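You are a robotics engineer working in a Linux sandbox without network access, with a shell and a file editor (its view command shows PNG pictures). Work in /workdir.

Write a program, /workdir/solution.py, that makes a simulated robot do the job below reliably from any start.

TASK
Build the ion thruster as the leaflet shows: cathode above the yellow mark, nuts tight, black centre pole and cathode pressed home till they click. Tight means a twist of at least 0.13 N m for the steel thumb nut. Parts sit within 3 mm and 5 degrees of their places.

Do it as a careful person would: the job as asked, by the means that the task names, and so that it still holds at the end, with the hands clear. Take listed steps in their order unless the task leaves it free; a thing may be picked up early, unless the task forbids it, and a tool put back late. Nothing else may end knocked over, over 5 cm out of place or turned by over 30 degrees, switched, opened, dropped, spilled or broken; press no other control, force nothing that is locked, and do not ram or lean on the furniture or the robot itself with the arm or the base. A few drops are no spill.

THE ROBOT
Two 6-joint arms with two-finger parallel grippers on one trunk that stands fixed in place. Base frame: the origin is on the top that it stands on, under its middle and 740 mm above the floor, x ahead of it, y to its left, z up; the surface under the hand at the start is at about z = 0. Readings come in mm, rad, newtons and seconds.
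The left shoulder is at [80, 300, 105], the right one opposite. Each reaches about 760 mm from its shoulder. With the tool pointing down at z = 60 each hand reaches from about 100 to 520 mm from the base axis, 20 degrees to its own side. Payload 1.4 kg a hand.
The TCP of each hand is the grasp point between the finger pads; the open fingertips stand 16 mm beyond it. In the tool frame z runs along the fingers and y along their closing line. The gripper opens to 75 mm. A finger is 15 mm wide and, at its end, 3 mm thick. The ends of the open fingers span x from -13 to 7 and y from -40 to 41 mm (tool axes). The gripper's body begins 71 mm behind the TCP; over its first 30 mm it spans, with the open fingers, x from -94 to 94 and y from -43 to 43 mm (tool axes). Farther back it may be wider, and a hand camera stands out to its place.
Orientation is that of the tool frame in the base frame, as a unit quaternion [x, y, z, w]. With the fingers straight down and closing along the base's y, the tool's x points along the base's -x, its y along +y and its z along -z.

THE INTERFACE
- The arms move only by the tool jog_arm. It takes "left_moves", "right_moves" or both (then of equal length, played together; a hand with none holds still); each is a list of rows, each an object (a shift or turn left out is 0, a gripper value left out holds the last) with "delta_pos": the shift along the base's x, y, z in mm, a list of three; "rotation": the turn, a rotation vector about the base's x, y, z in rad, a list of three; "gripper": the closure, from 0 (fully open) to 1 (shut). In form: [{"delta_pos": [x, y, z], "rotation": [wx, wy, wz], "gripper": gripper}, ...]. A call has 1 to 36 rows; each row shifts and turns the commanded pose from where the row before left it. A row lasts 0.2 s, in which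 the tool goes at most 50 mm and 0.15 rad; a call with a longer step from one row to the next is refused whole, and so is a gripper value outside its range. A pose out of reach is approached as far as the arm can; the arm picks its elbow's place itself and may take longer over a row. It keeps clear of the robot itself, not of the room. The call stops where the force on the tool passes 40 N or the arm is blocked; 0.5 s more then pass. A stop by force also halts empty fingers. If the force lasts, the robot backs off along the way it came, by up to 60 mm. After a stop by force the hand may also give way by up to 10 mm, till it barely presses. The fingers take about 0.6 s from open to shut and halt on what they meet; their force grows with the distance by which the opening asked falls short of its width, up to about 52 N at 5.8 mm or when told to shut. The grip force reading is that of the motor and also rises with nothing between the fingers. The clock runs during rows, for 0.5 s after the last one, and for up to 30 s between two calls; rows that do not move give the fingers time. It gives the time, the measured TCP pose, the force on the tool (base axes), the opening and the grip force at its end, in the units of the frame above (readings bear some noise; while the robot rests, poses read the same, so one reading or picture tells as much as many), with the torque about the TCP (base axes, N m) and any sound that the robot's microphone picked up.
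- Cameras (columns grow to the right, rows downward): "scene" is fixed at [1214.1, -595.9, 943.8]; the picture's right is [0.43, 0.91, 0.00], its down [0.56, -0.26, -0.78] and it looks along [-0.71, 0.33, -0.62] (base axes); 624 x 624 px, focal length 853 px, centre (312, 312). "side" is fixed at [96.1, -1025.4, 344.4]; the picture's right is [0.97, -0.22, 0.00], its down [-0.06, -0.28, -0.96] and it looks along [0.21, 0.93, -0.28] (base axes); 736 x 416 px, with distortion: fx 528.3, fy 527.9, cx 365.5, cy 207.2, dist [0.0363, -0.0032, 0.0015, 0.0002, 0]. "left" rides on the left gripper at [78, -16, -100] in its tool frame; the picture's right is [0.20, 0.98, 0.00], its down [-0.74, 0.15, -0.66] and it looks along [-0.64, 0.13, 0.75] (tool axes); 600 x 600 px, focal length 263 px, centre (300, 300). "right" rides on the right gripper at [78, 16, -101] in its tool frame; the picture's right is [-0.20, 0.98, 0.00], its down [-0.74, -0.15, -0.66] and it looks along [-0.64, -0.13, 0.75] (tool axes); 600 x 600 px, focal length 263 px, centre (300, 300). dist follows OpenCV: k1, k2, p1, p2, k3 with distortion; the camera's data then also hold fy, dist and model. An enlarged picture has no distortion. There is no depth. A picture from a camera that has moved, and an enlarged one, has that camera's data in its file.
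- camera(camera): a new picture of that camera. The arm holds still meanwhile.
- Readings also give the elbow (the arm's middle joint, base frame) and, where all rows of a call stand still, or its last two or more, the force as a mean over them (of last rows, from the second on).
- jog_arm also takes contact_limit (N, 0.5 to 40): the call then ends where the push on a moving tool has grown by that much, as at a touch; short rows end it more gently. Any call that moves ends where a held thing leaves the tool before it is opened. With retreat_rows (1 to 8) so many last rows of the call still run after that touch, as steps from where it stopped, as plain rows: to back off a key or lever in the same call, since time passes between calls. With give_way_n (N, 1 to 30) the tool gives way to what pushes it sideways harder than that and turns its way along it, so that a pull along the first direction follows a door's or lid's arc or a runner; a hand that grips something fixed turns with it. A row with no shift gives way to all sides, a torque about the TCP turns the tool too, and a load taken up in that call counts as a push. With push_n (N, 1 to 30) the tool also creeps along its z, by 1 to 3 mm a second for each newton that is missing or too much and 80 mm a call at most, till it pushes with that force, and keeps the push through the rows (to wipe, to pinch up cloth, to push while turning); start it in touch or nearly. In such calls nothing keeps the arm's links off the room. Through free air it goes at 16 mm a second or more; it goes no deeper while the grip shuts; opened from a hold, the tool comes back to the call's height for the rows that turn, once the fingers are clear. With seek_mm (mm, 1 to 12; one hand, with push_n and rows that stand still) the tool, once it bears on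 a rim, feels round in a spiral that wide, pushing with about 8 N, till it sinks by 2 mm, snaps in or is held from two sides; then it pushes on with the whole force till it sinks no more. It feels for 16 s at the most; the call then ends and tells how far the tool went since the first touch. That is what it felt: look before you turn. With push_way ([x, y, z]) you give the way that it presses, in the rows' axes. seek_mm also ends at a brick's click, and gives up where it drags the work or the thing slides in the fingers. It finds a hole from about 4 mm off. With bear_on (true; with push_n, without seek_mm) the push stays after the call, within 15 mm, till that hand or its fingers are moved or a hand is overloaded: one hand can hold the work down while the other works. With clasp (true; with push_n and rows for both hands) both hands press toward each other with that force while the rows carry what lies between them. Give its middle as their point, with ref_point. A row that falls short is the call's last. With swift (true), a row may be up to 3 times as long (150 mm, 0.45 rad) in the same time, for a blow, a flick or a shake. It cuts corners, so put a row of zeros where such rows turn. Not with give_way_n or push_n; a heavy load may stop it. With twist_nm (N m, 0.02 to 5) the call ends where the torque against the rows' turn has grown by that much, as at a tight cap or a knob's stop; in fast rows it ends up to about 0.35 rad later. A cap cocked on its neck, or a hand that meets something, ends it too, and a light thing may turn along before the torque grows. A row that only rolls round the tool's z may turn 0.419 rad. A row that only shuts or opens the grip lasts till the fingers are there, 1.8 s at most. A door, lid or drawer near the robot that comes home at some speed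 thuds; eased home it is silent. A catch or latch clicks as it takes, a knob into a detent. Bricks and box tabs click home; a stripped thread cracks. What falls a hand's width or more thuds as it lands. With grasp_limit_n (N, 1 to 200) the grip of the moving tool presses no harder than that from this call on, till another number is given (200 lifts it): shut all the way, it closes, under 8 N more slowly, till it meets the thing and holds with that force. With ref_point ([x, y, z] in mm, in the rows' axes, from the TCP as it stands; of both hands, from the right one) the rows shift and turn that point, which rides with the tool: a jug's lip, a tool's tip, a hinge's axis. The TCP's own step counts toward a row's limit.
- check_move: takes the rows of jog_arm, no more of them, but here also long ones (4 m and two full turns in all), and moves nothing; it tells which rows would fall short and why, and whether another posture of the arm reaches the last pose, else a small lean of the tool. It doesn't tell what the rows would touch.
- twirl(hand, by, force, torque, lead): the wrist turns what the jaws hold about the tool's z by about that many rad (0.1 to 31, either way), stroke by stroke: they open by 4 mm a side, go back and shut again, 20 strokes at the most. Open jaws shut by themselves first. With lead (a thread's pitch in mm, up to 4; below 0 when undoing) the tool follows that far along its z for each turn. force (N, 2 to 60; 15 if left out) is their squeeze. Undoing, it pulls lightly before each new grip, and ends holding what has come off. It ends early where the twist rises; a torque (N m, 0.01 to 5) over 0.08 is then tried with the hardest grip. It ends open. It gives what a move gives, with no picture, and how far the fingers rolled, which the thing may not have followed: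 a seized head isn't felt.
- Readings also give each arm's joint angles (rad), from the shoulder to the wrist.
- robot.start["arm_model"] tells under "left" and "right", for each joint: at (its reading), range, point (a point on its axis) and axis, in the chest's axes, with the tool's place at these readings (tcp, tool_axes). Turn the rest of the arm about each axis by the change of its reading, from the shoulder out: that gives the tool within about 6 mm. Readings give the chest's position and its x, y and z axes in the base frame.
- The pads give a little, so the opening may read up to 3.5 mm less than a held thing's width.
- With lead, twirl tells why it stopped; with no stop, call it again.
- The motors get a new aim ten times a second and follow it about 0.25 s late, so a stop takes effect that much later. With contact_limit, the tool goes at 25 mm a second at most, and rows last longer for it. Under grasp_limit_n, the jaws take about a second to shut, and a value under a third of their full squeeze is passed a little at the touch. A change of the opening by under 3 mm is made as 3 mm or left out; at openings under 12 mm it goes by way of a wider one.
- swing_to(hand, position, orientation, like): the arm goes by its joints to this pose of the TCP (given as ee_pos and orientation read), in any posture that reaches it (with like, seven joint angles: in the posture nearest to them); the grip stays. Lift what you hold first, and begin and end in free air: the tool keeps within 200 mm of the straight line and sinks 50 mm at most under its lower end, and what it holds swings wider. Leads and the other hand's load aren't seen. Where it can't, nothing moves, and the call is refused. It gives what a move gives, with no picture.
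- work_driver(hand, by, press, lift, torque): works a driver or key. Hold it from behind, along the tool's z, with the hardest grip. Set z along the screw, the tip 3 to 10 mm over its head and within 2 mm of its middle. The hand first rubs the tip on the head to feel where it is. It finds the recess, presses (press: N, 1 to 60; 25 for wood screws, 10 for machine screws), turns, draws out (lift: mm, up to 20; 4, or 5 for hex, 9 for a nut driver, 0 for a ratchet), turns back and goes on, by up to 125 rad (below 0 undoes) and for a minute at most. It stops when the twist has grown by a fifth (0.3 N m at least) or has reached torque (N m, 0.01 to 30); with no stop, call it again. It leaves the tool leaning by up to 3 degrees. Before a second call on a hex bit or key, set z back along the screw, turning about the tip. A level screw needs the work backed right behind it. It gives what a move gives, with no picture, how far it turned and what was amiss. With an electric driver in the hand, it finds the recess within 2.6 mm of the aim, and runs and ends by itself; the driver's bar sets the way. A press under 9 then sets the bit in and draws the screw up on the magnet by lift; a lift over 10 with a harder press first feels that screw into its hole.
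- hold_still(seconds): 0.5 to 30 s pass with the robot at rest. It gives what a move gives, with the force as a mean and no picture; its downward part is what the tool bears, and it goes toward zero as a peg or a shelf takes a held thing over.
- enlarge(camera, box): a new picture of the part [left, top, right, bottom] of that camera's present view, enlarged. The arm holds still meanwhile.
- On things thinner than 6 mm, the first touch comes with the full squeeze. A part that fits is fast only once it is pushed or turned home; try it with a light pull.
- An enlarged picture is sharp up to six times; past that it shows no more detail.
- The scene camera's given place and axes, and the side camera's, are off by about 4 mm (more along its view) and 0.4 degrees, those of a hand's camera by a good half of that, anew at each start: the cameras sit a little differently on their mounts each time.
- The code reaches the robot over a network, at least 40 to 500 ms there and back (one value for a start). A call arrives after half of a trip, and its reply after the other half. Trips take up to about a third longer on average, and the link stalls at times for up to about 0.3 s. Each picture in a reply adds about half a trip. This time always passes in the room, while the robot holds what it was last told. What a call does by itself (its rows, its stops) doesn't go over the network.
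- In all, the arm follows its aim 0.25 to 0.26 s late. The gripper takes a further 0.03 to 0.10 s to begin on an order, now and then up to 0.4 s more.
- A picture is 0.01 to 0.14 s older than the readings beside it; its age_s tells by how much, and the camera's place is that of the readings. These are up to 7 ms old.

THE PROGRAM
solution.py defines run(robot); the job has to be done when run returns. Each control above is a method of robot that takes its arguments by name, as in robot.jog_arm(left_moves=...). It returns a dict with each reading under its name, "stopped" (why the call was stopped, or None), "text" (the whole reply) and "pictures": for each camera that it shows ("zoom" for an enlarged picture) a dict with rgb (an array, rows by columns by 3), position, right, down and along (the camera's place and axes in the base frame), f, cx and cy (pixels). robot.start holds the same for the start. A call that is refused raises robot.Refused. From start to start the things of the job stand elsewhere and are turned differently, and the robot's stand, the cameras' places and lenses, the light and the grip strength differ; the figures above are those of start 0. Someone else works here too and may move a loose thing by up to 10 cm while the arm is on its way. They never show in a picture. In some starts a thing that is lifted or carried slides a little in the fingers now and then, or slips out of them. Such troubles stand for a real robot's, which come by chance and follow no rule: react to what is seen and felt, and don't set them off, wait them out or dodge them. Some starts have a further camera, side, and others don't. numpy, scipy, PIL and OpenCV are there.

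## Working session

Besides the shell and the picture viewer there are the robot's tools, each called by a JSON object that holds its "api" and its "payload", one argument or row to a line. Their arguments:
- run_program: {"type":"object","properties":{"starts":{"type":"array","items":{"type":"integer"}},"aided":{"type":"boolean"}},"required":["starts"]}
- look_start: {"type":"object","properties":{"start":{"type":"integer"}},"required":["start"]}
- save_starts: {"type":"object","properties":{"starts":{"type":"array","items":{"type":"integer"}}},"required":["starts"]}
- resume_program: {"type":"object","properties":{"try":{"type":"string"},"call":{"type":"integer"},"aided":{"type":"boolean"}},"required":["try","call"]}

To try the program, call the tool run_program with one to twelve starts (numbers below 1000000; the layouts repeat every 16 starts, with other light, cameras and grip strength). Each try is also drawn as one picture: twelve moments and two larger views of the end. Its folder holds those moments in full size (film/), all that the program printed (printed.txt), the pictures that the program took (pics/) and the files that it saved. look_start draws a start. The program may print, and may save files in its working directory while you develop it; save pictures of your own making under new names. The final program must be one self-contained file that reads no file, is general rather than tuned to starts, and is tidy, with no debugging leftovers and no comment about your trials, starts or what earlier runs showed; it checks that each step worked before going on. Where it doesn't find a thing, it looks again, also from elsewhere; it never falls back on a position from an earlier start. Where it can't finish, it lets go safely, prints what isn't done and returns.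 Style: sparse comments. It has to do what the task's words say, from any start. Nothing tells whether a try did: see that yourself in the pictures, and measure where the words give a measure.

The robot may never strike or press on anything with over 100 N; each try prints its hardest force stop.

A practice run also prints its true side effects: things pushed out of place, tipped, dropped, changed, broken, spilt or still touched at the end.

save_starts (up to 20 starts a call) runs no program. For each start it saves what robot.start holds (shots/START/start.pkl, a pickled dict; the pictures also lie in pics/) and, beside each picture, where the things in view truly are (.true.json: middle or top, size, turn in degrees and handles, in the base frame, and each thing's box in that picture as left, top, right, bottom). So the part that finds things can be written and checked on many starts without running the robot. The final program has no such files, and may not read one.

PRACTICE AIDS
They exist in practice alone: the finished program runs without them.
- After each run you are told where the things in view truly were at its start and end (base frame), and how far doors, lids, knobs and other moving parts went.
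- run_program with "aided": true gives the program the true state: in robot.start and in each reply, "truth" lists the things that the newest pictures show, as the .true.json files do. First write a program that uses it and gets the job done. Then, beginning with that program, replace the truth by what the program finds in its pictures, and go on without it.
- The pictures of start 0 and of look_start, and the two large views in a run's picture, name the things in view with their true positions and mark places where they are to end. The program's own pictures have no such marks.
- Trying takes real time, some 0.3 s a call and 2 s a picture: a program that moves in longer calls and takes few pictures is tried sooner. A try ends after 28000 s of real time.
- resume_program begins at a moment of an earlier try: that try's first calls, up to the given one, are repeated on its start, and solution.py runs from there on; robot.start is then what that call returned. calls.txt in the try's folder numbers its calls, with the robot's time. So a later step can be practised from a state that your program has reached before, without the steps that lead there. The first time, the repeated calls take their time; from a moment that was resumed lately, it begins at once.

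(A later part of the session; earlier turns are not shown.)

```bash
cd /workdir && cat src/a_geometry.py src/b_shapes.py
```

```text
"""Builds the ion thruster. Lengths are in mm, angles in rad, poses are 4x4 matrices."""
from functools import cache, cached_property
from itertools import product

import cv2
import numpy as np
from numpy.linalg import inv, norm
from scipy.spatial import ConvexHull
from scipy.spatial.transform import Rotation

DEG = np.pi / 180
UP = np.array([0.0, 0.0, 1.0])
DOWN = np.diag([-1.0, 1.0, -1.0, 1.0])
CORNERS = ((1, 1), (-1, 1), (-1, -1), (1, -1))


class Trouble(Exception):
    """A step did not work."""


class Lost(Trouble):
    def __init__(self, part):
        super().__init__(f"the {part.kind.name} slipped out of the fingers")
        self.part = part


# ---------------------------------------------------------------- geometry

def frame(R=np.eye(3), p=(0, 0, 0)):
    T = np.zeros(np.broadcast_shapes(np.shape(R)[:-2], np.shape(p)[:-1]) + (4, 4))
    T[..., :3, :3], T[..., :3, 3], T[..., 3, 3] = R, p, 1
    return T


def vector(*parts):
    return np.stack(np.broadcast_arrays(*parts), -1).astype(float)


def shift(x, y, z):
    return frame(p=vector(x, y, z))


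def about(axis, a):
    T, i, j = frame(p=vector(0, 0, 0 * a)), (axis + 1) % 3, (axis + 2) % 3
    T[..., i, i] = T[..., j, j] = np.cos(a)
    T[..., j, i], T[..., i, j] = np.sin(a), -np.sin(a)
    return T


def roll(a):
    return about(0, a)


def pitch(a):
    return about(1, a)


def yaw(a):
    return about(2, a)


def nudge(e):
    return frame(Rotation.from_rotvec(e[..., 3:]).as_matrix(), e[..., :3])


def offset(T):
    return np.concatenate([T[..., :3, 3], Rotation.from_matrix(T[..., :3, :3]).as_rotvec()], -1)


def apply(T, P):
    return np.asarray(P) @ T[:3, :3].T + T[:3, 3]


def unit(v):
    return v / (norm(v, axis=-1, keepdims=True) + 1e-12)


def heading(v):
    return np.arctan2(v[..., 1], v[..., 0])


def angle(a, b):
    return np.arctan2(norm(np.cross(a, b), axis=-1), (a * b).sum(-1))


def spread(move, degrees):
    return np.diag(np.r_[np.ones(3) * move, np.ones(3) * DEG * degrees] ** 2)


def carried(cov, T):
    """A covariance of small moves, in the axes of the frame T."""
    back = T[:3, :3].T
    A = np.block([[back, back @ np.cross(T[:3, 3], np.eye(3))], [np.zeros((3, 3)), back]])
    return A @ cov @ A.T


class Cylinder:
    def __init__(self, r, z0, z1, x=0.0, y=0.0):
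        self.r, self.z0, self.z1, self.xy = r, z0, z1, np.array([x, y])

    def distance(self, P):
        out = norm(P[:, :2] - self.xy, axis=1) - self.r
        off = np.maximum(self.z0 - P[:, 2], P[:, 2] - self.z1)
        return np.where((out > 0) & (off > 0), np.hypot(out, off), np.maximum(out, off))

    def crosses(self, P, D, grow):
        o = P[:, :2] - self.xy
        a, b = (D[:, :2] ** 2).sum(1) + 1e-9, (o * D[:, :2]).sum(1)
        w = np.sqrt(np.maximum(b * b - a * ((o * o).sum(1) - (self.r + grow) ** 2), 0))
        t = (np.array([[self.z0 - grow], [self.z1 + grow]]) - P[:, 2]) / (D[:, 2] + 1e-9)
        return np.maximum((-b - w) / a, t.min(0)).clip(0) < np.minimum((w - b) / a, t.max(0)).clip(None, 1)

    def points(self, step):
        rings = np.linspace(self.z0, self.z1, 2 + int((self.z1 - self.z0) / step))
        return np.vstack([circle(self.r, z, *self.xy, step=step)[0] for z in rings])


class Tube(Cylinder):
    """One sees into it from above."""

    def __init__(self, r, bore, z0, z1):
        super().__init__(r, z0, z1)
        self.bore = bore

    def crosses(self, P, D, grow):
        mouth = P + D * (self.z1 - P[:, 2:]) / (D[:, 2:] + 1e-9)
        shows = (norm(P[:, :2], axis=1) < self.bore) & (norm(mouth[:, :2], axis=1) < self.bore - grow) & (P[:, 2] > self.z0)
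        return super().crosses(P, D, grow) & ~shows


class Hull:
    def __init__(self, corners):
        self.corners = np.array(corners, float)
        self.hull = ConvexHull(self.corners)
        planes = np.unique(self.hull.equations.round(6), axis=0)
        self.n, self.d = planes[:, :3], planes[:, 3]

    def distance(self, P):
        return (P @ self.n.T + self.d).max(1)

    def crosses(self, P, D, grow):
        rate = D @ self.n.T + 1e-9
        t = (grow - P @ self.n.T - self.d) / rate
        return np.where(rate < 0, t, 0).max(1).clip(0) < np.where(rate > 0, t, 1).min(1).clip(None, 1)

    def points(self, step):
        found = [self.corners]
        for a, b, c in self.corners[self.hull.simplices]:
            n = 1 + int(1.5 * max(norm(b - a), norm(c - a), norm(c - b)) / step)
            u, v = np.nonzero(np.add.outer(np.arange(n + 1), np.arange(n + 1)) <= n)
            found.append(a + np.outer(u / n, b - a) + np.outer(v / n, c - a))
        P = np.vstack(found)
        return P[np.unique(np.floor(P / step), axis=0, return_index=True)[1]]


def box(x0, x1, y0, y1, z0, z1):
    return Hull([(x, y, z) for x in (x0, x1) for y in (y0, y1) for z in (z0, z1)])


def circle(r, z, x=0.0, y=0.0, step=2.0):
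    n = max(10, int(2 * np.pi * r / step))
    a = (np.arange(n) + 0.5) * 2 * np.pi / n
    c, s = np.cos(a), np.sin(a)
    return np.c_[x + r * c, y + r * s, z + 0 * a], np.c_[-s, c, 0 * a]


def line(a, b, step=2.0):
    a, b = np.array(a, float), np.array(b, float)
    n = max(2, int(norm(b - a) / step))
    return a + np.outer((np.arange(n) + 1) / (n + 1), b - a), np.tile(unit(b - a), (n, 1))


def rectangle(x0, x1, y0, y1, z, step=2.0):
    c = [(x0, y0, z), (x1, y0, z), (x1, y1, z), (x0, y1, z)]
    return joined([line(c[i - 1], c[i], step) for i in range(4)])


def joined(edges):
    return np.vstack([e[0] for e in edges]), np.vstack([e[1] for e in edges])


class Shape:
    """Solids hide and collide; edges, rims and the outlines of flanks are sought in pictures.

    A rim (r, z, out, up) is a circle that shows only where its face, with that normal, does.
    """

    def __init__(self, solids, edges=(), rims=(), flanks=(), step=2.0, grid=4.0):
        self.solids, self.edges, self.rims, self.flanks, self.step = solids, list(edges), rims, flanks, step
        self.bound(np.vstack([s.points(grid) for s in solids]))

    @cached_property
    def corners(self):
        return self.points[ConvexHull(self.points).vertices]

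    def bound(self, points):
        self.points, self.lo, self.hi = points, points.min(0), points.max(0)
        self.middle, self.radius = (self.lo + self.hi) / 2, norm(self.hi - self.lo) / 2

    def outline(self, eye):
        edges = list(self.edges)
        for r, z, out, up in self.rims:
            P, D = circle(r, z, step=self.step)
            shows = (unit(eye - P) * unit(np.c_[P[:, :2] * out / r, np.full(len(P), up)])).sum(1) > 0.12
            edges.append((P[shows], D[shows]))
        for c in self.flanks:
            view = eye[:2] - c.xy
            half = np.arccos(min(1.0, c.r / (norm(view) + 1e-9)))
            for a in heading(view) + np.array([half, -half]) if half else ():
                xy = c.xy + c.r * np.array([np.cos(a), np.sin(a)])
                edges.append(line([*xy, c.z0], [*xy, c.z1], self.step))
        return joined(edges)

    def hides(self, P, eye, grow):
        return np.any([s.crosses(P, eye - P, grow) for s in self.solids], axis=0)

    def distance(self, P):
        return np.min([s.distance(P) for s in self.solids], axis=0)


class Group(Shape):
    def __init__(self, bodies):
        self.bodies = bodies
        self.bound(np.vstack([b.points for b in bodies]))

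    def outline(self, eye):
        return joined([b.outline(eye) for b in self.bodies])

    def hides(self, P, eye, grow):
        return np.any([b.hides(P, eye, grow) for b in self.bodies], axis=0)

    def distance(self, P):
        return np.min([b.shape.distance(apply(inv(b.pose), P)) for b in self.bodies], axis=0)


class Body:
    def __init__(self, shape, pose):
        self.shape, self.pose = shape, pose

    @property
    def middle(self):
        return apply(self.pose, self.shape.middle)

    @property
    def points(self):
        return apply(self.pose, self.shape.points)

    def outline(self, eye):
        P, D = self.shape.outline(apply(inv(self.pose), eye))
        return apply(self.pose, P), D @ self.pose[:3, :3].T

    def hides(self, P, eye, grow):
        way, middle = unit(P - eye), self.middle - eye
        hidden = middle @ middle - (way @ middle).clip(0) ** 2 < (self.shape.radius + 2) ** 2
        if hidden.any():
            back = inv(self.pose)
            hidden[hidden] = self.shape.hides(apply(back, P[hidden]), apply(back, eye), grow)
        return hidden

    def clearance(self, P, limit=15.0):
        Q = apply(inv(self.pose), P)
        Q = Q[np.all((Q > self.shape.lo - limit) & (Q < self.shape.hi + limit), axis=1)]
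        return min(limit, self.shape.distance(Q).min()) if len(Q) else limit


# ---------------------------------------------------------------- the things and the hand

POSTS = [(38.0 * i, 38.0 * j) for i, j in CORNERS]
DECK, POST_TOP, PLATE_TOP, STUD_TOP, BORE_X, TRAY_FLOOR = 38.0, 82.0, 86.0, 100.0, 39.5, 4.0


def fixture_shape():
    """The yellow mark lies toward +x."""
    posts = POSTS + [(0, 0)]
    pins = [Cylinder(2.5, 84, 96, *p) for p in POSTS] + [Cylinder(3, 83, 89)]
    base = Hull([(x * i, y * j, z) for x, y, z in ((84.5, 69.5, 0), (84.5, 69.5, 9.7), (83, 68, 12)) for i, j in CORNERS])
    solids = [base, box(-49.3, 49.3, -49.3, 49.3, 30, 37.4), Cylinder(3, 82, 89), *(Cylinder(2.5, 82, 98, *p) for p in POSTS),
              *(Cylinder(5, 32, 80.5, *p) for p in posts)]
    edges = [rectangle(-84.5, 84.5, -69.5, 69.5, 9.7, 4), rectangle(-49.3, 49.3, -49.3, 49.3, 37.4, 3),
             rectangle(56.1, 82, -16, 16, 12, 2), rectangle(-39, 39, -67, -57, 12, 4), circle(2, 90.1),
             *(circle(r, 14.2, 75 * i, 60 * j) for r in (4.3, 2.1) for i, j in CORNERS),
             *(circle(1.2, STUD_TOP, *p) for p in POSTS), *(circle(3.5, POST_TOP, *p) for p in posts)]
    return Shape(solids, edges, flanks=pins + [Cylinder(5, 40, 79, *p) for p in posts], step=3)


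def round_shape(r, height, rims, flank=None, step=1.5):
    flank = flank or Cylinder(r, 2, height - 2)
    return Shape([Cylinder(flank.r, 0, height - 1.5)], rims=rims, flanks=[flank], step=step)


def coil_shape(r, h):
    rims = [(r - 0.3, h, 0, 1), (r, h - 1.8, 1, 0), *bevel(5.3, h, 1.03, -1), (r, 0.25, 1, 0), (r, 1.7, 1, 0)]
    return round_shape(r, h, rims, Cylinder(r - 0.25, 3, h - 3), 1.2)


def bevel(r, z, size, out):
    return [(r, z - size, out, 1), (r - out * size, z, 0, 1)]


def channel_shape():
    rims = [bevel(r, 48, 0.8, out)[0] for r, out in ((28, 1), (24.9, -1), (15, 1), (11.9, -1))] + [(28, 0.5, 1, 0)]
    return Shape([Tube(28, 24.8, 0, 47), Tube(14.8, 11.8, 0, 47)], rims=rims, flanks=[Cylinder(28, 2, 46)], step=2)


def nut_shape():
    rims = [(8.4, 16, 0, 1), *bevel(2.8, 16, 0.45, -1), (8.75, 6.3, 1, 0), (6, 0, 1, 0)]
    return Shape([Cylinder(8.7, 6.4, 15.5), Cylinder(6, 0, 7)], rims=rims, flanks=[Cylinder(8.9, 7, 14), Cylinder(6, 0, 6)], step=0.7)


def plate_shape():
    """The brass block lies toward +x."""
    sides = [line((*a, z), (*b, z), 3) for z in (0, 4) for s in (48, -48) for a, b in (((s, -44), (s, 44)), ((-44, s), (44, s)))]
    block = [rectangle(31, 47.9, -9.9, 9.9, 23.9, 1), circle(5.3, 24, BORE_X, step=1),
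             *(line((x, y, 6), (x, y, 22)) for x in (31, 47.9) for y in (-9.9, 9.9))]
    holes = [circle(28.5, 4, step=3), *(circle(2.9, 4, *p, step=1) for p in POSTS)]
    return Shape([box(-48, 48, -48, 48, 0, 4), box(31, 47.9, -9.9, 9.9, 0, 23.9)], sides + block + holes)


def cathode_shape():
    """The thin end is at z = 0."""
    rims = [(3.6, 0, 0, -1), (5.05, 1.4, 1, 0), (8, 16, 1, 0), (8, 22, 1, 0), (7.05, 49.5, 1, 0), (4.55, 52, 0, 1)]
    flanks = [Cylinder(5.05, 2, 15), Cylinder(8, 16.3, 21.7), Cylinder(7.05, 23, 49)]
    return Shape([Cylinder(5, 1.4, 16), Cylinder(8, 16, 22), Cylinder(7, 22, 49.4), Cylinder(3.5, 0, 52)],
                 rims=rims, flanks=flanks, step=0.8)


def tray_shape():
    walls = [box(-125, 125, s * 118, s * 125, 0, 12) for s in (1, -1)] + [box(s * 118, s * 125, -125, 125, 0, 12) for s in (1, -1)]
    return Shape([box(-125, 125, -125, 125, 0, TRAY_FLOOR), *walls], grid=20)


class Kind:
    """circles are the radii that show on its top; it is gripped across width, at the height grip."""

    def __init__(self, name, count, shape, height, circles, width, grip):
        self.name, self.count, self.shape, self.height = name, count, shape, height
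        self.circles, self.width, self.grip = circles, width, grip


FIXTURE, TRAY = fixture_shape(), tray_shape()
SMALL_COIL = Kind("small coil", 1, coil_shape(11.5, 38), 38, (11.5, 5.5), 23, 27)
LARGE_COIL = Kind("large coil", 4, coil_shape(14, 44), 44, (14, 5.5), 28, 31)
CHANNEL = Kind("ceramic channel", 1, channel_shape(), 48, (28, 25, 15, 12), 56, 40)
RING = Kind("anode ring", 1, round_shape(24.5, 18, [*bevel(24.5, 18, 1, 1), *bevel(15.6, 18, 1, -1), (24.5, 0.9, 1, 0)], step=2),
            18, (24, 16), 49, 13)
POLE = Kind("centre pole", 1, round_shape(11.5, 16, [*bevel(11.5, 16, 1.2, 1), (11.5, 0.3, 1, 0)], step=0.8), 16, (11,), 23, 11.5)
PLATE = Kind("pole plate", 1, plate_shape(), 4, (28.5,), 17, 12)
NUT = Kind("thumb nut", 4, nut_shape(), 16, (8.4, 3), 18, 11)
CATHODE = Kind("cathode", 1, cathode_shape(), 52, (), 14, 39)
HOLDER = Kind("cathode holder", 1, Shape([Cylinder(18.3, 0, 4.5), Cylinder(10, 0, 23)], flanks=[Cylinder(10, 6, 23)], step=1.5,
                                         rims=[(18.3, 4.9, 0, 1), (18.3, 0, 1, 0), (10, 24, 0, 1), (5.55, 24, 0, 1), (10, 4.9, 1, 0)]),
              24, (10, 5.5), 20, 12)
KINDS = (PLATE, CHANNEL, RING, LARGE_COIL, SMALL_COIL, HOLDER, CATHODE, NUT, POLE)

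OPENING, TIP, PAD = 75.1, 16.0, 12.0
FINGER_PROFILE = ((TIP, -5, 3), (-11, -30, 7.5), (-36, -66, 18.5), (-56, -96, 36))  # z, back x, thickness


def finger_shape(side):
    corners = [[(x, side * y, z) for x in (6.3, back) for y in (0, thick)] for z, back, thick in FINGER_PROFILE]
    return Shape([Hull(a + b) for a, b in zip(corners, corners[1:])] + [box(-92, 7, 0, side * 38, -72, -56)])


FINGERS = {side: finger_shape(side) for side in (1, -1)}
PALM = Shape([box(-94, 7, -50, 50, -84, -60), box(-76, -12, -32, 32, -200, -80)], grid=7)
CAMERA = Shape([box(-12, 70, -12, 12, -112, -88), box(62, 104, -36, 36, -122, -80)], grid=7)


def gripper(tool, gap):
    return [Body(FINGERS[s], tool @ shift(0, s * gap / 2, 0)) for s in (1, -1)] + [Body(PALM, tool)]


def finger_outline(gap, eye):
    """The sharp edges of the fingers that a hand camera at eye has against the background."""
    edges = []
    for s in (1, -1):
        ends = [((5.59, 3.18, 14), (5.77, 6.11, -3)), ((6.13, 8.77, -15), (6.25, 17.06, -35)), ((5.5, 0.5, TIP), (5.5, 2.5, TIP))]
        if s * eye[1] < gap / 2 - 3:
            ends += [((-8.99, -0.11, 12), (-29.5, 0.71, -11)), ((3.5, 0.1, TIP), (-3.5, 0.1, TIP))]
        edges += [line(*((x, s * (gap / 2 + w), z) for x, w, z in pair), 0.7) for pair in ends]
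    return Shape([Cylinder(1, -90, -89)], edges)
```

```bash
cd /workdir && cat src/c_vision.py src/d_arm.py
```

```text
# ---------------------------------------------------------------- pictures

def coppery(colour):
    r, g, b = np.moveaxis(colour, -1, 0)
    return (r - g > 0.6 * (g - b)) & (r - b > 0.25 * r + 4)


class Picture:
    def __init__(self, data):
        self.rgb, self.f = data["rgb"], data["f"]
        self.centre = np.array([data["cx"], data["cy"]]) - 0.5
        axes = np.array([data["right"], data["down"], data["along"]]).T
        self.pose = self.read_pose = frame(Rotation.from_matrix(axes).as_matrix(), data["position"])
        self.soft = cv2.GaussianBlur(self.rgb.astype(np.float32), (0, 0), 0.8)
        self.grain = max(2.0, 3 * float(np.median(np.abs(self.soft[2::4] - self.soft[1:-1:4]))))
        wound = cv2.morphologyEx(coppery(self.soft).astype(np.float32), cv2.MORPH_CLOSE, np.ones((3, 3)))
        self.plain = 1 - cv2.erode(wound, np.ones((5, 5)))  # the turns of a winding are no edges
        self.hand, self.fields = [], {}

    @property
    def eye(self):
        return self.pose[:3, 3]

    @cached_property
    def free(self):
        """1 where the hand doesn't cover the view."""
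        mask = np.ones(self.rgb.shape[:2], np.float32)
        for body in self.hand:
            for solid in body.shape.solids:
                P = apply(body.pose, solid.points(8.0))
                uv = self.project(P[apply(inv(self.pose), P)[:, 2] > 8])
                if len(uv):
                    cv2.fillConvexPoly(mask, cv2.convexHull(uv.round().astype(np.int32)), 0.0)
        return cv2.erode(mask, np.ones((5, 5)))

    def project(self, P):
        Q = apply(inv(self.pose), P)
        return Q[..., :2] / np.maximum(Q[..., 2:], 1.0) * self.f + self.centre

    def tangents(self, P, D):
        uv = self.project(P)
        return uv, unit(self.project(P + 0.1 * D) - uv)

    def on_level(self, uv, z):
        ray = np.concatenate([(uv - self.centre) / self.f, np.ones_like(uv[..., :1])], -1) @ self.pose[:3, :3].T
        return self.eye + ray * (z - self.eye[2]) / np.minimum(ray[..., 2:], -1e-3)

    def inside(self, uv, rim=4):
        return np.all((uv > rim) & (uv < np.array(self.rgb.shape[1::-1]) - 1 - rim), axis=-1)

    def sees(self, P, blockers=(), grow=1.0):
        seen = self.inside(self.project(P))
        for b in [*self.hand, *blockers]:
            if seen.any():
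                seen[seen] = ~b.hides(P[seen], self.eye, grow)
        return seen

    def colours(self, P):
        return sample(self.soft, self.project(P))

    def field(self, blur):
        """Edge directions as doubled angles, of about unit length on a clear edge."""
        if blur not in self.fields:
            self.fields[blur] = direction_field(self.soft, self.plain, self.grain, blur)
        return self.fields[blur]


def sample(image, uv):
    flat = uv.reshape(-1, uv.shape[-2] if uv.ndim > 1 else 1, 2).astype(np.float32)
    rows = [cv2.remap(image, flat[i:i + 30000], None, cv2.INTER_LINEAR, borderMode=cv2.BORDER_REPLICATE)
            for i in range(0, len(flat), 30000)]
    return np.concatenate(rows).reshape(uv.shape[:-1] + image.shape[2:])


def direction_field(image, weight, grain, blur):
    image = cv2.GaussianBlur(image, (0, 0), blur / 2)
    gx, gy = (cv2.Sobel(image, cv2.CV_32F, *d, scale=1 / 8) * weight[..., None] for d in ((1, 0), (0, 1)))
    xx, yy, xy = (gx * gx).mean(2), (gy * gy).mean(2), (gx * gy).mean(2)
    energy = xx + yy
    floor = (1.5 * grain) ** 2 / max(1.0, blur) + 0.25 * cv2.dilate(energy, np.ones((1 + 2 * int(blur + 1),) * 2))
    return cv2.GaussianBlur(np.dstack([yy - xx, -2 * xy]) / (energy + floor)[..., None], (0, 0), blur / 2)


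def support(pic, uv, t, blur):
    """How well the picture's edges run along the tangents t at the points uv."""
    g = sample(pic.field(blur), uv)
    return (g[..., 0] * (t[..., 0] ** 2 - t[..., 1] ** 2) + g[..., 1] * 2 * t[..., 0] * t[..., 1]) * pic.inside(uv)


def peaks(score, size, least, most):
    rows, cols = np.nonzero((score >= cv2.dilate(score, np.ones((size, size)))) & (score > least))
    order = np.argsort(-score[rows, cols])[:most]
    return rows[order], cols[order]


def edges_across(pic, uv, t, reach):
    """Offsets and strengths of the strongest edges on the normal through each point."""
    n = np.c_[t[:, 1], -t[:, 0]]
    s = np.arange(-reach - 1.5, reach + 1.6, 0.5)
    across = uv[:, None] + s[:, None] * n[:, None]
    strips = np.array([sample(pic.soft, across + k * t[:, None]) for k in (-1.5, 0, 1.5)])
    mean = strips.mean(0)
    g = np.sqrt(((mean[:, 2:] - mean[:, :-2]) ** 2).mean(2))
    along = np.sqrt(((strips[2] - strips[0]) ** 2).mean(2))[:, 2:-2] / 3
    a, b, c = g[:, :-2], g[:, 1:-1], g[:, 2:]
    peak = (b > a) & (b >= c) & (b > pic.grain) & (along < 0.5 * b) & (sample(pic.plain, across[:, 2:-2]) > 0.5)
    at = s[2:-2] + 0.25 * (a - c) / np.minimum(a - 2 * b + c, -1e-6)
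    best = np.argsort(-b * peak, axis=1)[:, :5]
    strength = np.take_along_axis(b * peak, best, 1)
    return np.where(strength > 0, np.take_along_axis(at, best, 1), 1e3), strength


def visible_edges(pic, body, blockers, framed=True):
    P, D = body.shape.outline(apply(inv(body.pose), pic.eye))
    W = apply(body.pose, P)
    seen = (pic.sees(W, blockers) if framed else True) & ~body.hides(W, pic.eye, -0.15)
    return P[seen], D[seen]


def image_rates(pic, pose, P, n):
    """Pixels along n that the body's points P move per mm and rad of the body, in its own axes."""
    M = inv(pic.pose) @ pose
    Q = apply(M, P)
    g = (np.c_[n, -(n * Q[:, :2]).sum(1) / Q[:, 2]] * pic.f / Q[:, 2:]) @ M[:3, :3]
    return np.c_[g, np.cross(P, g)]


class Fit:
    def __init__(self, pose, info=None, score=0.0, count=0):
        self.pose, self.info, self.score, self.count = pose, info, score, count


def settle(pic, body, start, cov, blockers, width):
    """Slides the body's edges onto the picture's, from the pose start, with the body's pose as the prior."""
    pose, prior = start, inv(cov)
    for wide, narrow in ((width, width / 2), (width / 2, 1.0), (1.2, 0.6)):
        P, D = visible_edges(pic, Body(body.shape, pose), blockers)
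        if len(P) < 12:
            return Fit(body.pose)
        uv, t = pic.tangents(apply(pose, P), D @ pose[:3, :3].T)
        at, strength = edges_across(pic, uv, t, np.ceil(2.5 * wide))
        J = image_rates(pic, pose, P, np.c_[t[:, 1], -t[:, 0]])
        away, e = offset(inv(body.pose) @ pose), np.zeros(6)
        trust = np.sqrt(strength / (strength.max(1, keepdims=True) + 3 * pic.grain))
        for sigma in np.geomspace(wide, narrow, 8):
            r = at - (J @ e)[:, None]
            w = trust * np.exp(-0.5 * (r / sigma) ** 2)
            w *= min(1.0, 60 / len(P)) / (w.sum(1, keepdims=True) + 0.1) / (0.8 * sigma) ** 2
            info = J.T @ (J * w.sum(1, keepdims=True))
            e += np.linalg.solve(info + prior, J.T @ (w * r).sum(1) - prior @ (away + e))
        pose = pose @ nudge(e)
    hits = np.abs(at - (J @ e)[:, None]).min(1) < 1.1
    return Fit(pose, info, hits.mean(), len(P))


def fit(pic, body, cov, blockers=(), tries=3):
    """The pose near the body's, within cov, at which its edges best match the picture."""
    P, D = visible_edges(pic, body, blockers)
    if len(P) < 12:
        return Fit(body.pose)
    uv, t = pic.tangents(apply(body.pose, P), D @ body.pose[:3, :3].T)
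    J = np.array([image_rates(pic, body.pose, P, np.tile(n, (len(P), 1))) for n in np.eye(2)])
    mean = J.mean(1)
    sway = mean @ cov @ mean.T
    reach = min(90.0, 3 * np.sqrt(np.linalg.eigvalsh(sway)[1]) + 2)
    gain = cov @ mean.T @ inv(sway + 0.1 * np.eye(2))
    rest = J - mean[:, None]
    width = np.clip(np.sqrt(np.einsum("kni,ij,knj->", rest, cov - gain @ mean @ cov, rest) / len(P)), 2.0, 6.0)
    blur = 2 if max(width, reach / 12) < 3 else 4
    steps = np.arange(-reach, reach + 1, blur / 2)
    grid = np.stack(np.meshgrid(steps, steps), -1)
    few = slice(None, None, 1 + len(P) // 150)
    score = support(pic, uv[few] + grid[..., None, :], t[few], blur).mean(-1)
    score *= np.exp(-0.02 * ((grid @ inv(sway + 4 * np.eye(2))) * grid).sum(-1))
    starts = [grid[r, c] for r, c in zip(*peaks(score.astype(np.float32), 5, 0.6 * score.max(), tries))]
    fits = [settle(pic, body, body.pose @ nudge(gain @ s), cov, blockers, width) for s in starts]
    best = max(fits, key=lambda f: f.score, default=Fit(body.pose))
    if tries > 1 and 0.4 < best.score < 0.85:  # edges that lie close together mislead as to the distance
        fits = [settle(pic, body, shift(*s * (body.middle - pic.eye)) @ best.pose, cov, blockers, 2.0) for s in (-0.02, 0.02)]
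        best = max(best, *fits, key=lambda f: f.score)
    return best


# ---------------------------------------------------------------- arms

SHOULDER, UPPER_ARM, FOREARM, FOREARM_BEND, WRIST_LINK = (20.0, 105.0), 264.0, 252.2, 0.2403, 74.0
WRIST = np.array([-44.0, 0.0, -166.3])  # in the tool frame
LOWEST = np.array([-2.2, -1.5, 0.06, -1.536, -1.536, -2.059])
HIGHEST = np.array([2.2, 2.0, 3.0, 1.536, 1.536, 2.059])
SQUEEZE = 50
TYPICAL = np.array([0.0, 0.45, 1.45, 1.25, 0.0, 0.0])

# What the readings don't know of an arm: joint offsets, sag, the places of base and tool, and play.
OFFSETS, SAG, BASE, TOOL, PLAY, DRIFT = slice(0, 6), slice(6, 10), slice(10, 16), slice(16, 22), slice(22, 28), slice(28, 31)
DOUBT = np.r_[np.array([1, 1.5, 1.5, 4, 3, 3]) * DEG, np.full(4, 0.8 * DEG), 6, 6, 6, np.full(3, 0.4 * DEG),
              1.5, 1.5, 1.5, np.full(3, 0.6 * DEG), np.array([0.08, 0.04, 0.04, 0.08, 0.08, 0.1]) * DEG, 0.3, 0.3, 0.3]


def linkage(q):
    """Shoulder, elbow, wrist joint and wrist centre about the arm's base. q is azimuth, three pitches, tilt, roll."""
    out = vector(np.cos(q[..., 0]), np.sin(q[..., 0]), 0)
    points = [SHOULDER[0] * out + SHOULDER[1] * UP]
    pitches = np.moveaxis(np.cumsum(q[..., 1:4], -1) - [0, FOREARM_BEND, 0], -1, 0)[..., None]
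    for length, a in zip((UPPER_ARM, FOREARM, WRIST_LINK), pitches):
        points.append(points[-1] + length * (np.sin(a) * out + np.cos(a) * UP))
    return points


def forward(q):
    R = (yaw(q[..., 0]) @ pitch(q[..., 1:4].sum(-1) - np.pi) @ roll(-q[..., 4]) @ yaw(-q[..., 5]) @ DOWN)[..., :3, :3]
    return frame(R, linkage(q)[3] - R @ WRIST)


def backward(T):
    """The joints for tool poses about the arm's base; out of reach, the elbow is past its limit."""
    centre = T[..., :3, 3] + T[..., :3, :3] @ WRIST
    azimuth = heading(centre)
    M = yaw(-azimuth) @ T @ DOWN
    hand = np.pi + np.arctan2(M[..., 0, 2], M[..., 2, 2])
    r = norm(centre[..., :2], axis=-1) - SHOULDER[0] - WRIST_LINK * np.sin(hand)
    z = centre[..., 2] - SHOULDER[1] - WRIST_LINK * np.cos(hand)
    bend = np.arccos(np.clip((r * r + z * z - UPPER_ARM ** 2 - FOREARM ** 2) / (2 * UPPER_ARM * FOREARM), -1, 1))
    shoulder = np.arctan2(r, z) - np.arctan2(FOREARM * np.sin(bend), UPPER_ARM + FOREARM * np.cos(bend))
    elbow = np.where(bend > 0.3, bend + FOREARM_BEND, -1)
    return vector(azimuth, shoulder, elbow, hand - shoulder - bend - FOREARM_BEND, np.arcsin(M[..., 1, 2].clip(-1, 1)),
                  -np.arctan2(M[..., 1, 0], M[..., 1, 1]))


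def margin(q):
    return np.minimum(q - LOWEST, HIGHEST - q).min(-1)


def bending(q, errors):
    """True joint angles less read ones."""
    weight = (forward(q) @ [-35, 0, -120, 1])[..., :3]
    levers = [(yaw(-q[..., 0])[..., :3, :3] @ (weight - p)[..., None])[..., 0] / 300 for p in linkage(q)]
    sag = errors[..., SAG] * vector(levers[0][..., 0], levers[1][..., 0], levers[2][..., 0], levers[3][..., 1])
    return errors[..., OFFSETS] + errors[..., PLAY] + sag @ np.eye(4, 6, 1)


class Belief:
    """A Kalman filter over the errors of both arms and the fixture's x, y and turn."""

    def __init__(self):
        self.x = np.zeros(2 * len(DOUBT) + 3)
        self.P = np.diag(np.r_[DOUBT, DOUBT, 1, 1, 1] ** 2)

    def rates(self, pose_of, x):
        poses = pose_of(x + 1e-4 * np.eye(len(x) + 1, len(x), -1))
        return poses[0], offset(inv(poses[0]) @ poses[1:]).T / 1e-4

    def doubt(self, pose_of):
        H = self.rates(pose_of, self.x)[1]
        return H @ self.P @ H.T

    def update(self, pose_of, measured, info, noise):
        x = self.x
        for _ in range(3):
            expected, H = self.rates(pose_of, x)
            gain = self.P @ H.T @ np.linalg.solve(np.eye(6) + info @ (H @ self.P @ H.T + noise), info)
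            x = self.x + gain @ (offset(inv(expected) @ measured) + H @ (x - self.x))
        P = self.P - gain @ H @ self.P
        self.x, self.P = x, (P + P.T) / 2

    def fade(self, which, keep, sigma):
        self.x[which] *= keep
        self.P[which] *= keep
        self.P[:, which] *= keep
        self.P[which, which] += (1 - keep ** 2) * sigma ** 2


class Arm:
    """Poses going in and out are true ones, as far as the belief knows; read and q are in the robot's terms."""

    def __init__(self, robot, side, belief):
        self.robot, self.side, self.belief = robot, side, belief
        self.outward = 1 if side == "left" else -1
        self.errors = np.arange(len(DOUBT)) + len(DOUBT) * (side == "right")
        foot = np.add(robot.start["arm_model"][side]["point"][0], robot.start["chest position"])
        self.base = shift(foot[0], foot[1], 0)
        self.held, self.hold, self.heard = None, None, []
        self.take(robot.start)
        self.lens = Picture(robot.start["pictures"][side])
        self.given_mount = self.mount = inv(self.read) @ self.lens.pose

    def take(self, reply):
        self.reply = reply
        self.read = frame(Rotation.from_quat(reply[self.side + "_orientation"]).as_matrix(), reply[self.side + "_ee_pos"])
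        self.gap, self.force = reply[self.side + "_finger_gap"], np.array(reply[self.side + "_force"])
        self.q = backward(inv(self.base) @ self.read)
        self.twist = reply[self.side + "_ft_torque"][2]
        self.heard += str(reply.get("heard") or "").replace(",", " ").split()

    def true_base(self, errors):
        moved = forward(TYPICAL + bending(TYPICAL, errors) - errors[..., PLAY]) - forward(TYPICAL)
        return self.base @ frame(p=errors[..., DRIFT] - moved[..., :3, 3]) @ nudge(errors[..., BASE])

    def tool_at(self, q, x=None):
        errors = (self.belief.x if x is None else x)[..., self.errors]
        return self.true_base(errors) @ forward(q + bending(q, errors)) @ nudge(errors[..., TOOL])

    @property
    def tool(self):
        return self.tool_at(self.q)

    def joints(self, tool):
        errors = self.belief.x[self.errors]
        q = backward(inv(self.true_base(errors)) @ tool @ inv(nudge(errors[TOOL])))
        return q - bending(q - errors[OFFSETS], errors)

    def margin(self, q):
        return np.minimum(margin(q), margin(q + self.belief.x[self.errors][OFFSETS]) + 0.02)

    def picture(self, box=None):
        if box is None:
            data = self.robot.camera(camera=self.side)["pictures"][self.side]
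        else:
            data = self.robot.enlarge(camera=self.side, box=[int(v) for v in box])["pictures"]["zoom"]
        pic = Picture(data)
        pic.arm, pic.gap, pic.q = self, self.gap, backward(inv(self.base) @ pic.pose @ inv(self.given_mount))
        return self.posed(pic)

    def posed(self, pic):
        pic.tool = self.tool_at(pic.q)
        pic.pose, pic.hand = pic.tool @ self.mount, gripper(pic.tool, pic.gap)
        return pic

    def view(self, P):
        """Which of the points the hand camera has in view, past the hand."""
        self.lens.q, self.lens.gap = self.q, self.gap
        return self.posed(self.lens).sees(P)

    def zoom(self, points, rim=8.0):
        """An enlarged picture that takes in the points, with rim mm to spare."""
        Q = apply(inv(self.tool @ self.mount), points)
        size, depth = len(self.lens.rgb), np.maximum(Q[:, 2:], 20)
        uv = np.vstack([(Q[:, :2] + d) / depth for d in (rim, -rim)]) * self.lens.f + self.lens.centre
        lo, hi = uv.min(0).clip(0, size), uv.max(0).clip(0, size)
        half = int(np.clip((hi - lo).max(), size / 6, size) / 2)
        middle = np.clip((lo + hi) // 2, half, size - half)
        return self.picture([*(middle - half), *(middle + half)])

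    def jog(self, rows, **options):
        """Plays the rows; tells whether they ran to their end."""
        before = self.q
        for i in range(0, len(rows), 36):
            self.take(self.robot.jog_arm(**{self.side + "_moves": rows[i:i + 36]}, **options))
            if self.reply["stopped"]:
                break
        keep = 0.9 * np.exp(-np.abs(self.q - before).sum() / 0.6)
        self.belief.fade(self.errors[PLAY.start:], keep, DOUBT[PLAY.start:])
        if self.held and self.gap < self.held.kind.width - 6:
            self.held.pose, part, self.held = self.tool @ self.hold, self.held, None
            raise Lost(part)
        return not self.reply["stopped"]

    def rows(self, postures, step, swing):
        rows, last = [], self.read
        for T in self.base @ forward(np.array(postures)):
            move, spin = T[:3, 3] - last[:3, 3], offset(T @ inv(last))[3:]
            n = int(1 + max(norm(move) / step, norm(spin) / swing))
            rows += [{"delta_pos": (move / n).tolist(), "rotation": (spin / n).tolist()}] * n
            last = T
        return rows

    def follow(self, postures, step=35.0, within=4.0, **options):
        """Goes through the postures and makes up for what the soft joints lag at the end."""
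        for _ in range(4):
            if not self.jog(self.rows(postures, step, 0.3 if options.get("swift") else 0.13), **options):
                return False
            postures = postures[-1:]
            lag = offset(inv(self.read) @ self.base @ forward(postures[0]))
            if max(norm(lag[:3]), 40 * norm(lag[3:])) < within:
                break
        return True

    def move(self, *tools, step=12.0, within=2.0, **options):
        """Goes straight through the poses."""
        postures = self.joints(np.array(tools))
        if self.margin(postures).min() < -0.01:
            raise Trouble("a pose is out of reach")
        return self.follow(postures, step, within, **options)

    def rise(self, height):
        """Goes straight up, as far as it can, till the fingertips and their load are at that height."""
        low = (self.tool @ [0, 0, TIP, 1])[2]
        if self.held:
            low = min(low, apply(self.tool @ self.hold, self.held.shape.corners)[:, 2].min())
        way = self.joints(shift(0, 0, np.arange(5, max(6, height - low), 5)) @ self.tool)
        way = way[np.cumprod(self.margin(way) > 0.02) > 0]
        if len(way) > 1:
            self.follow(way)

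    def open(self, gap):
        self.held = None
        self.jog([{"gripper": float(np.clip(1 - gap / OPENING, 0, 1))}])

    def shut(self):
        self.jog([{"gripper": 1.0}], grasp_limit_n=SQUEEZE)
```

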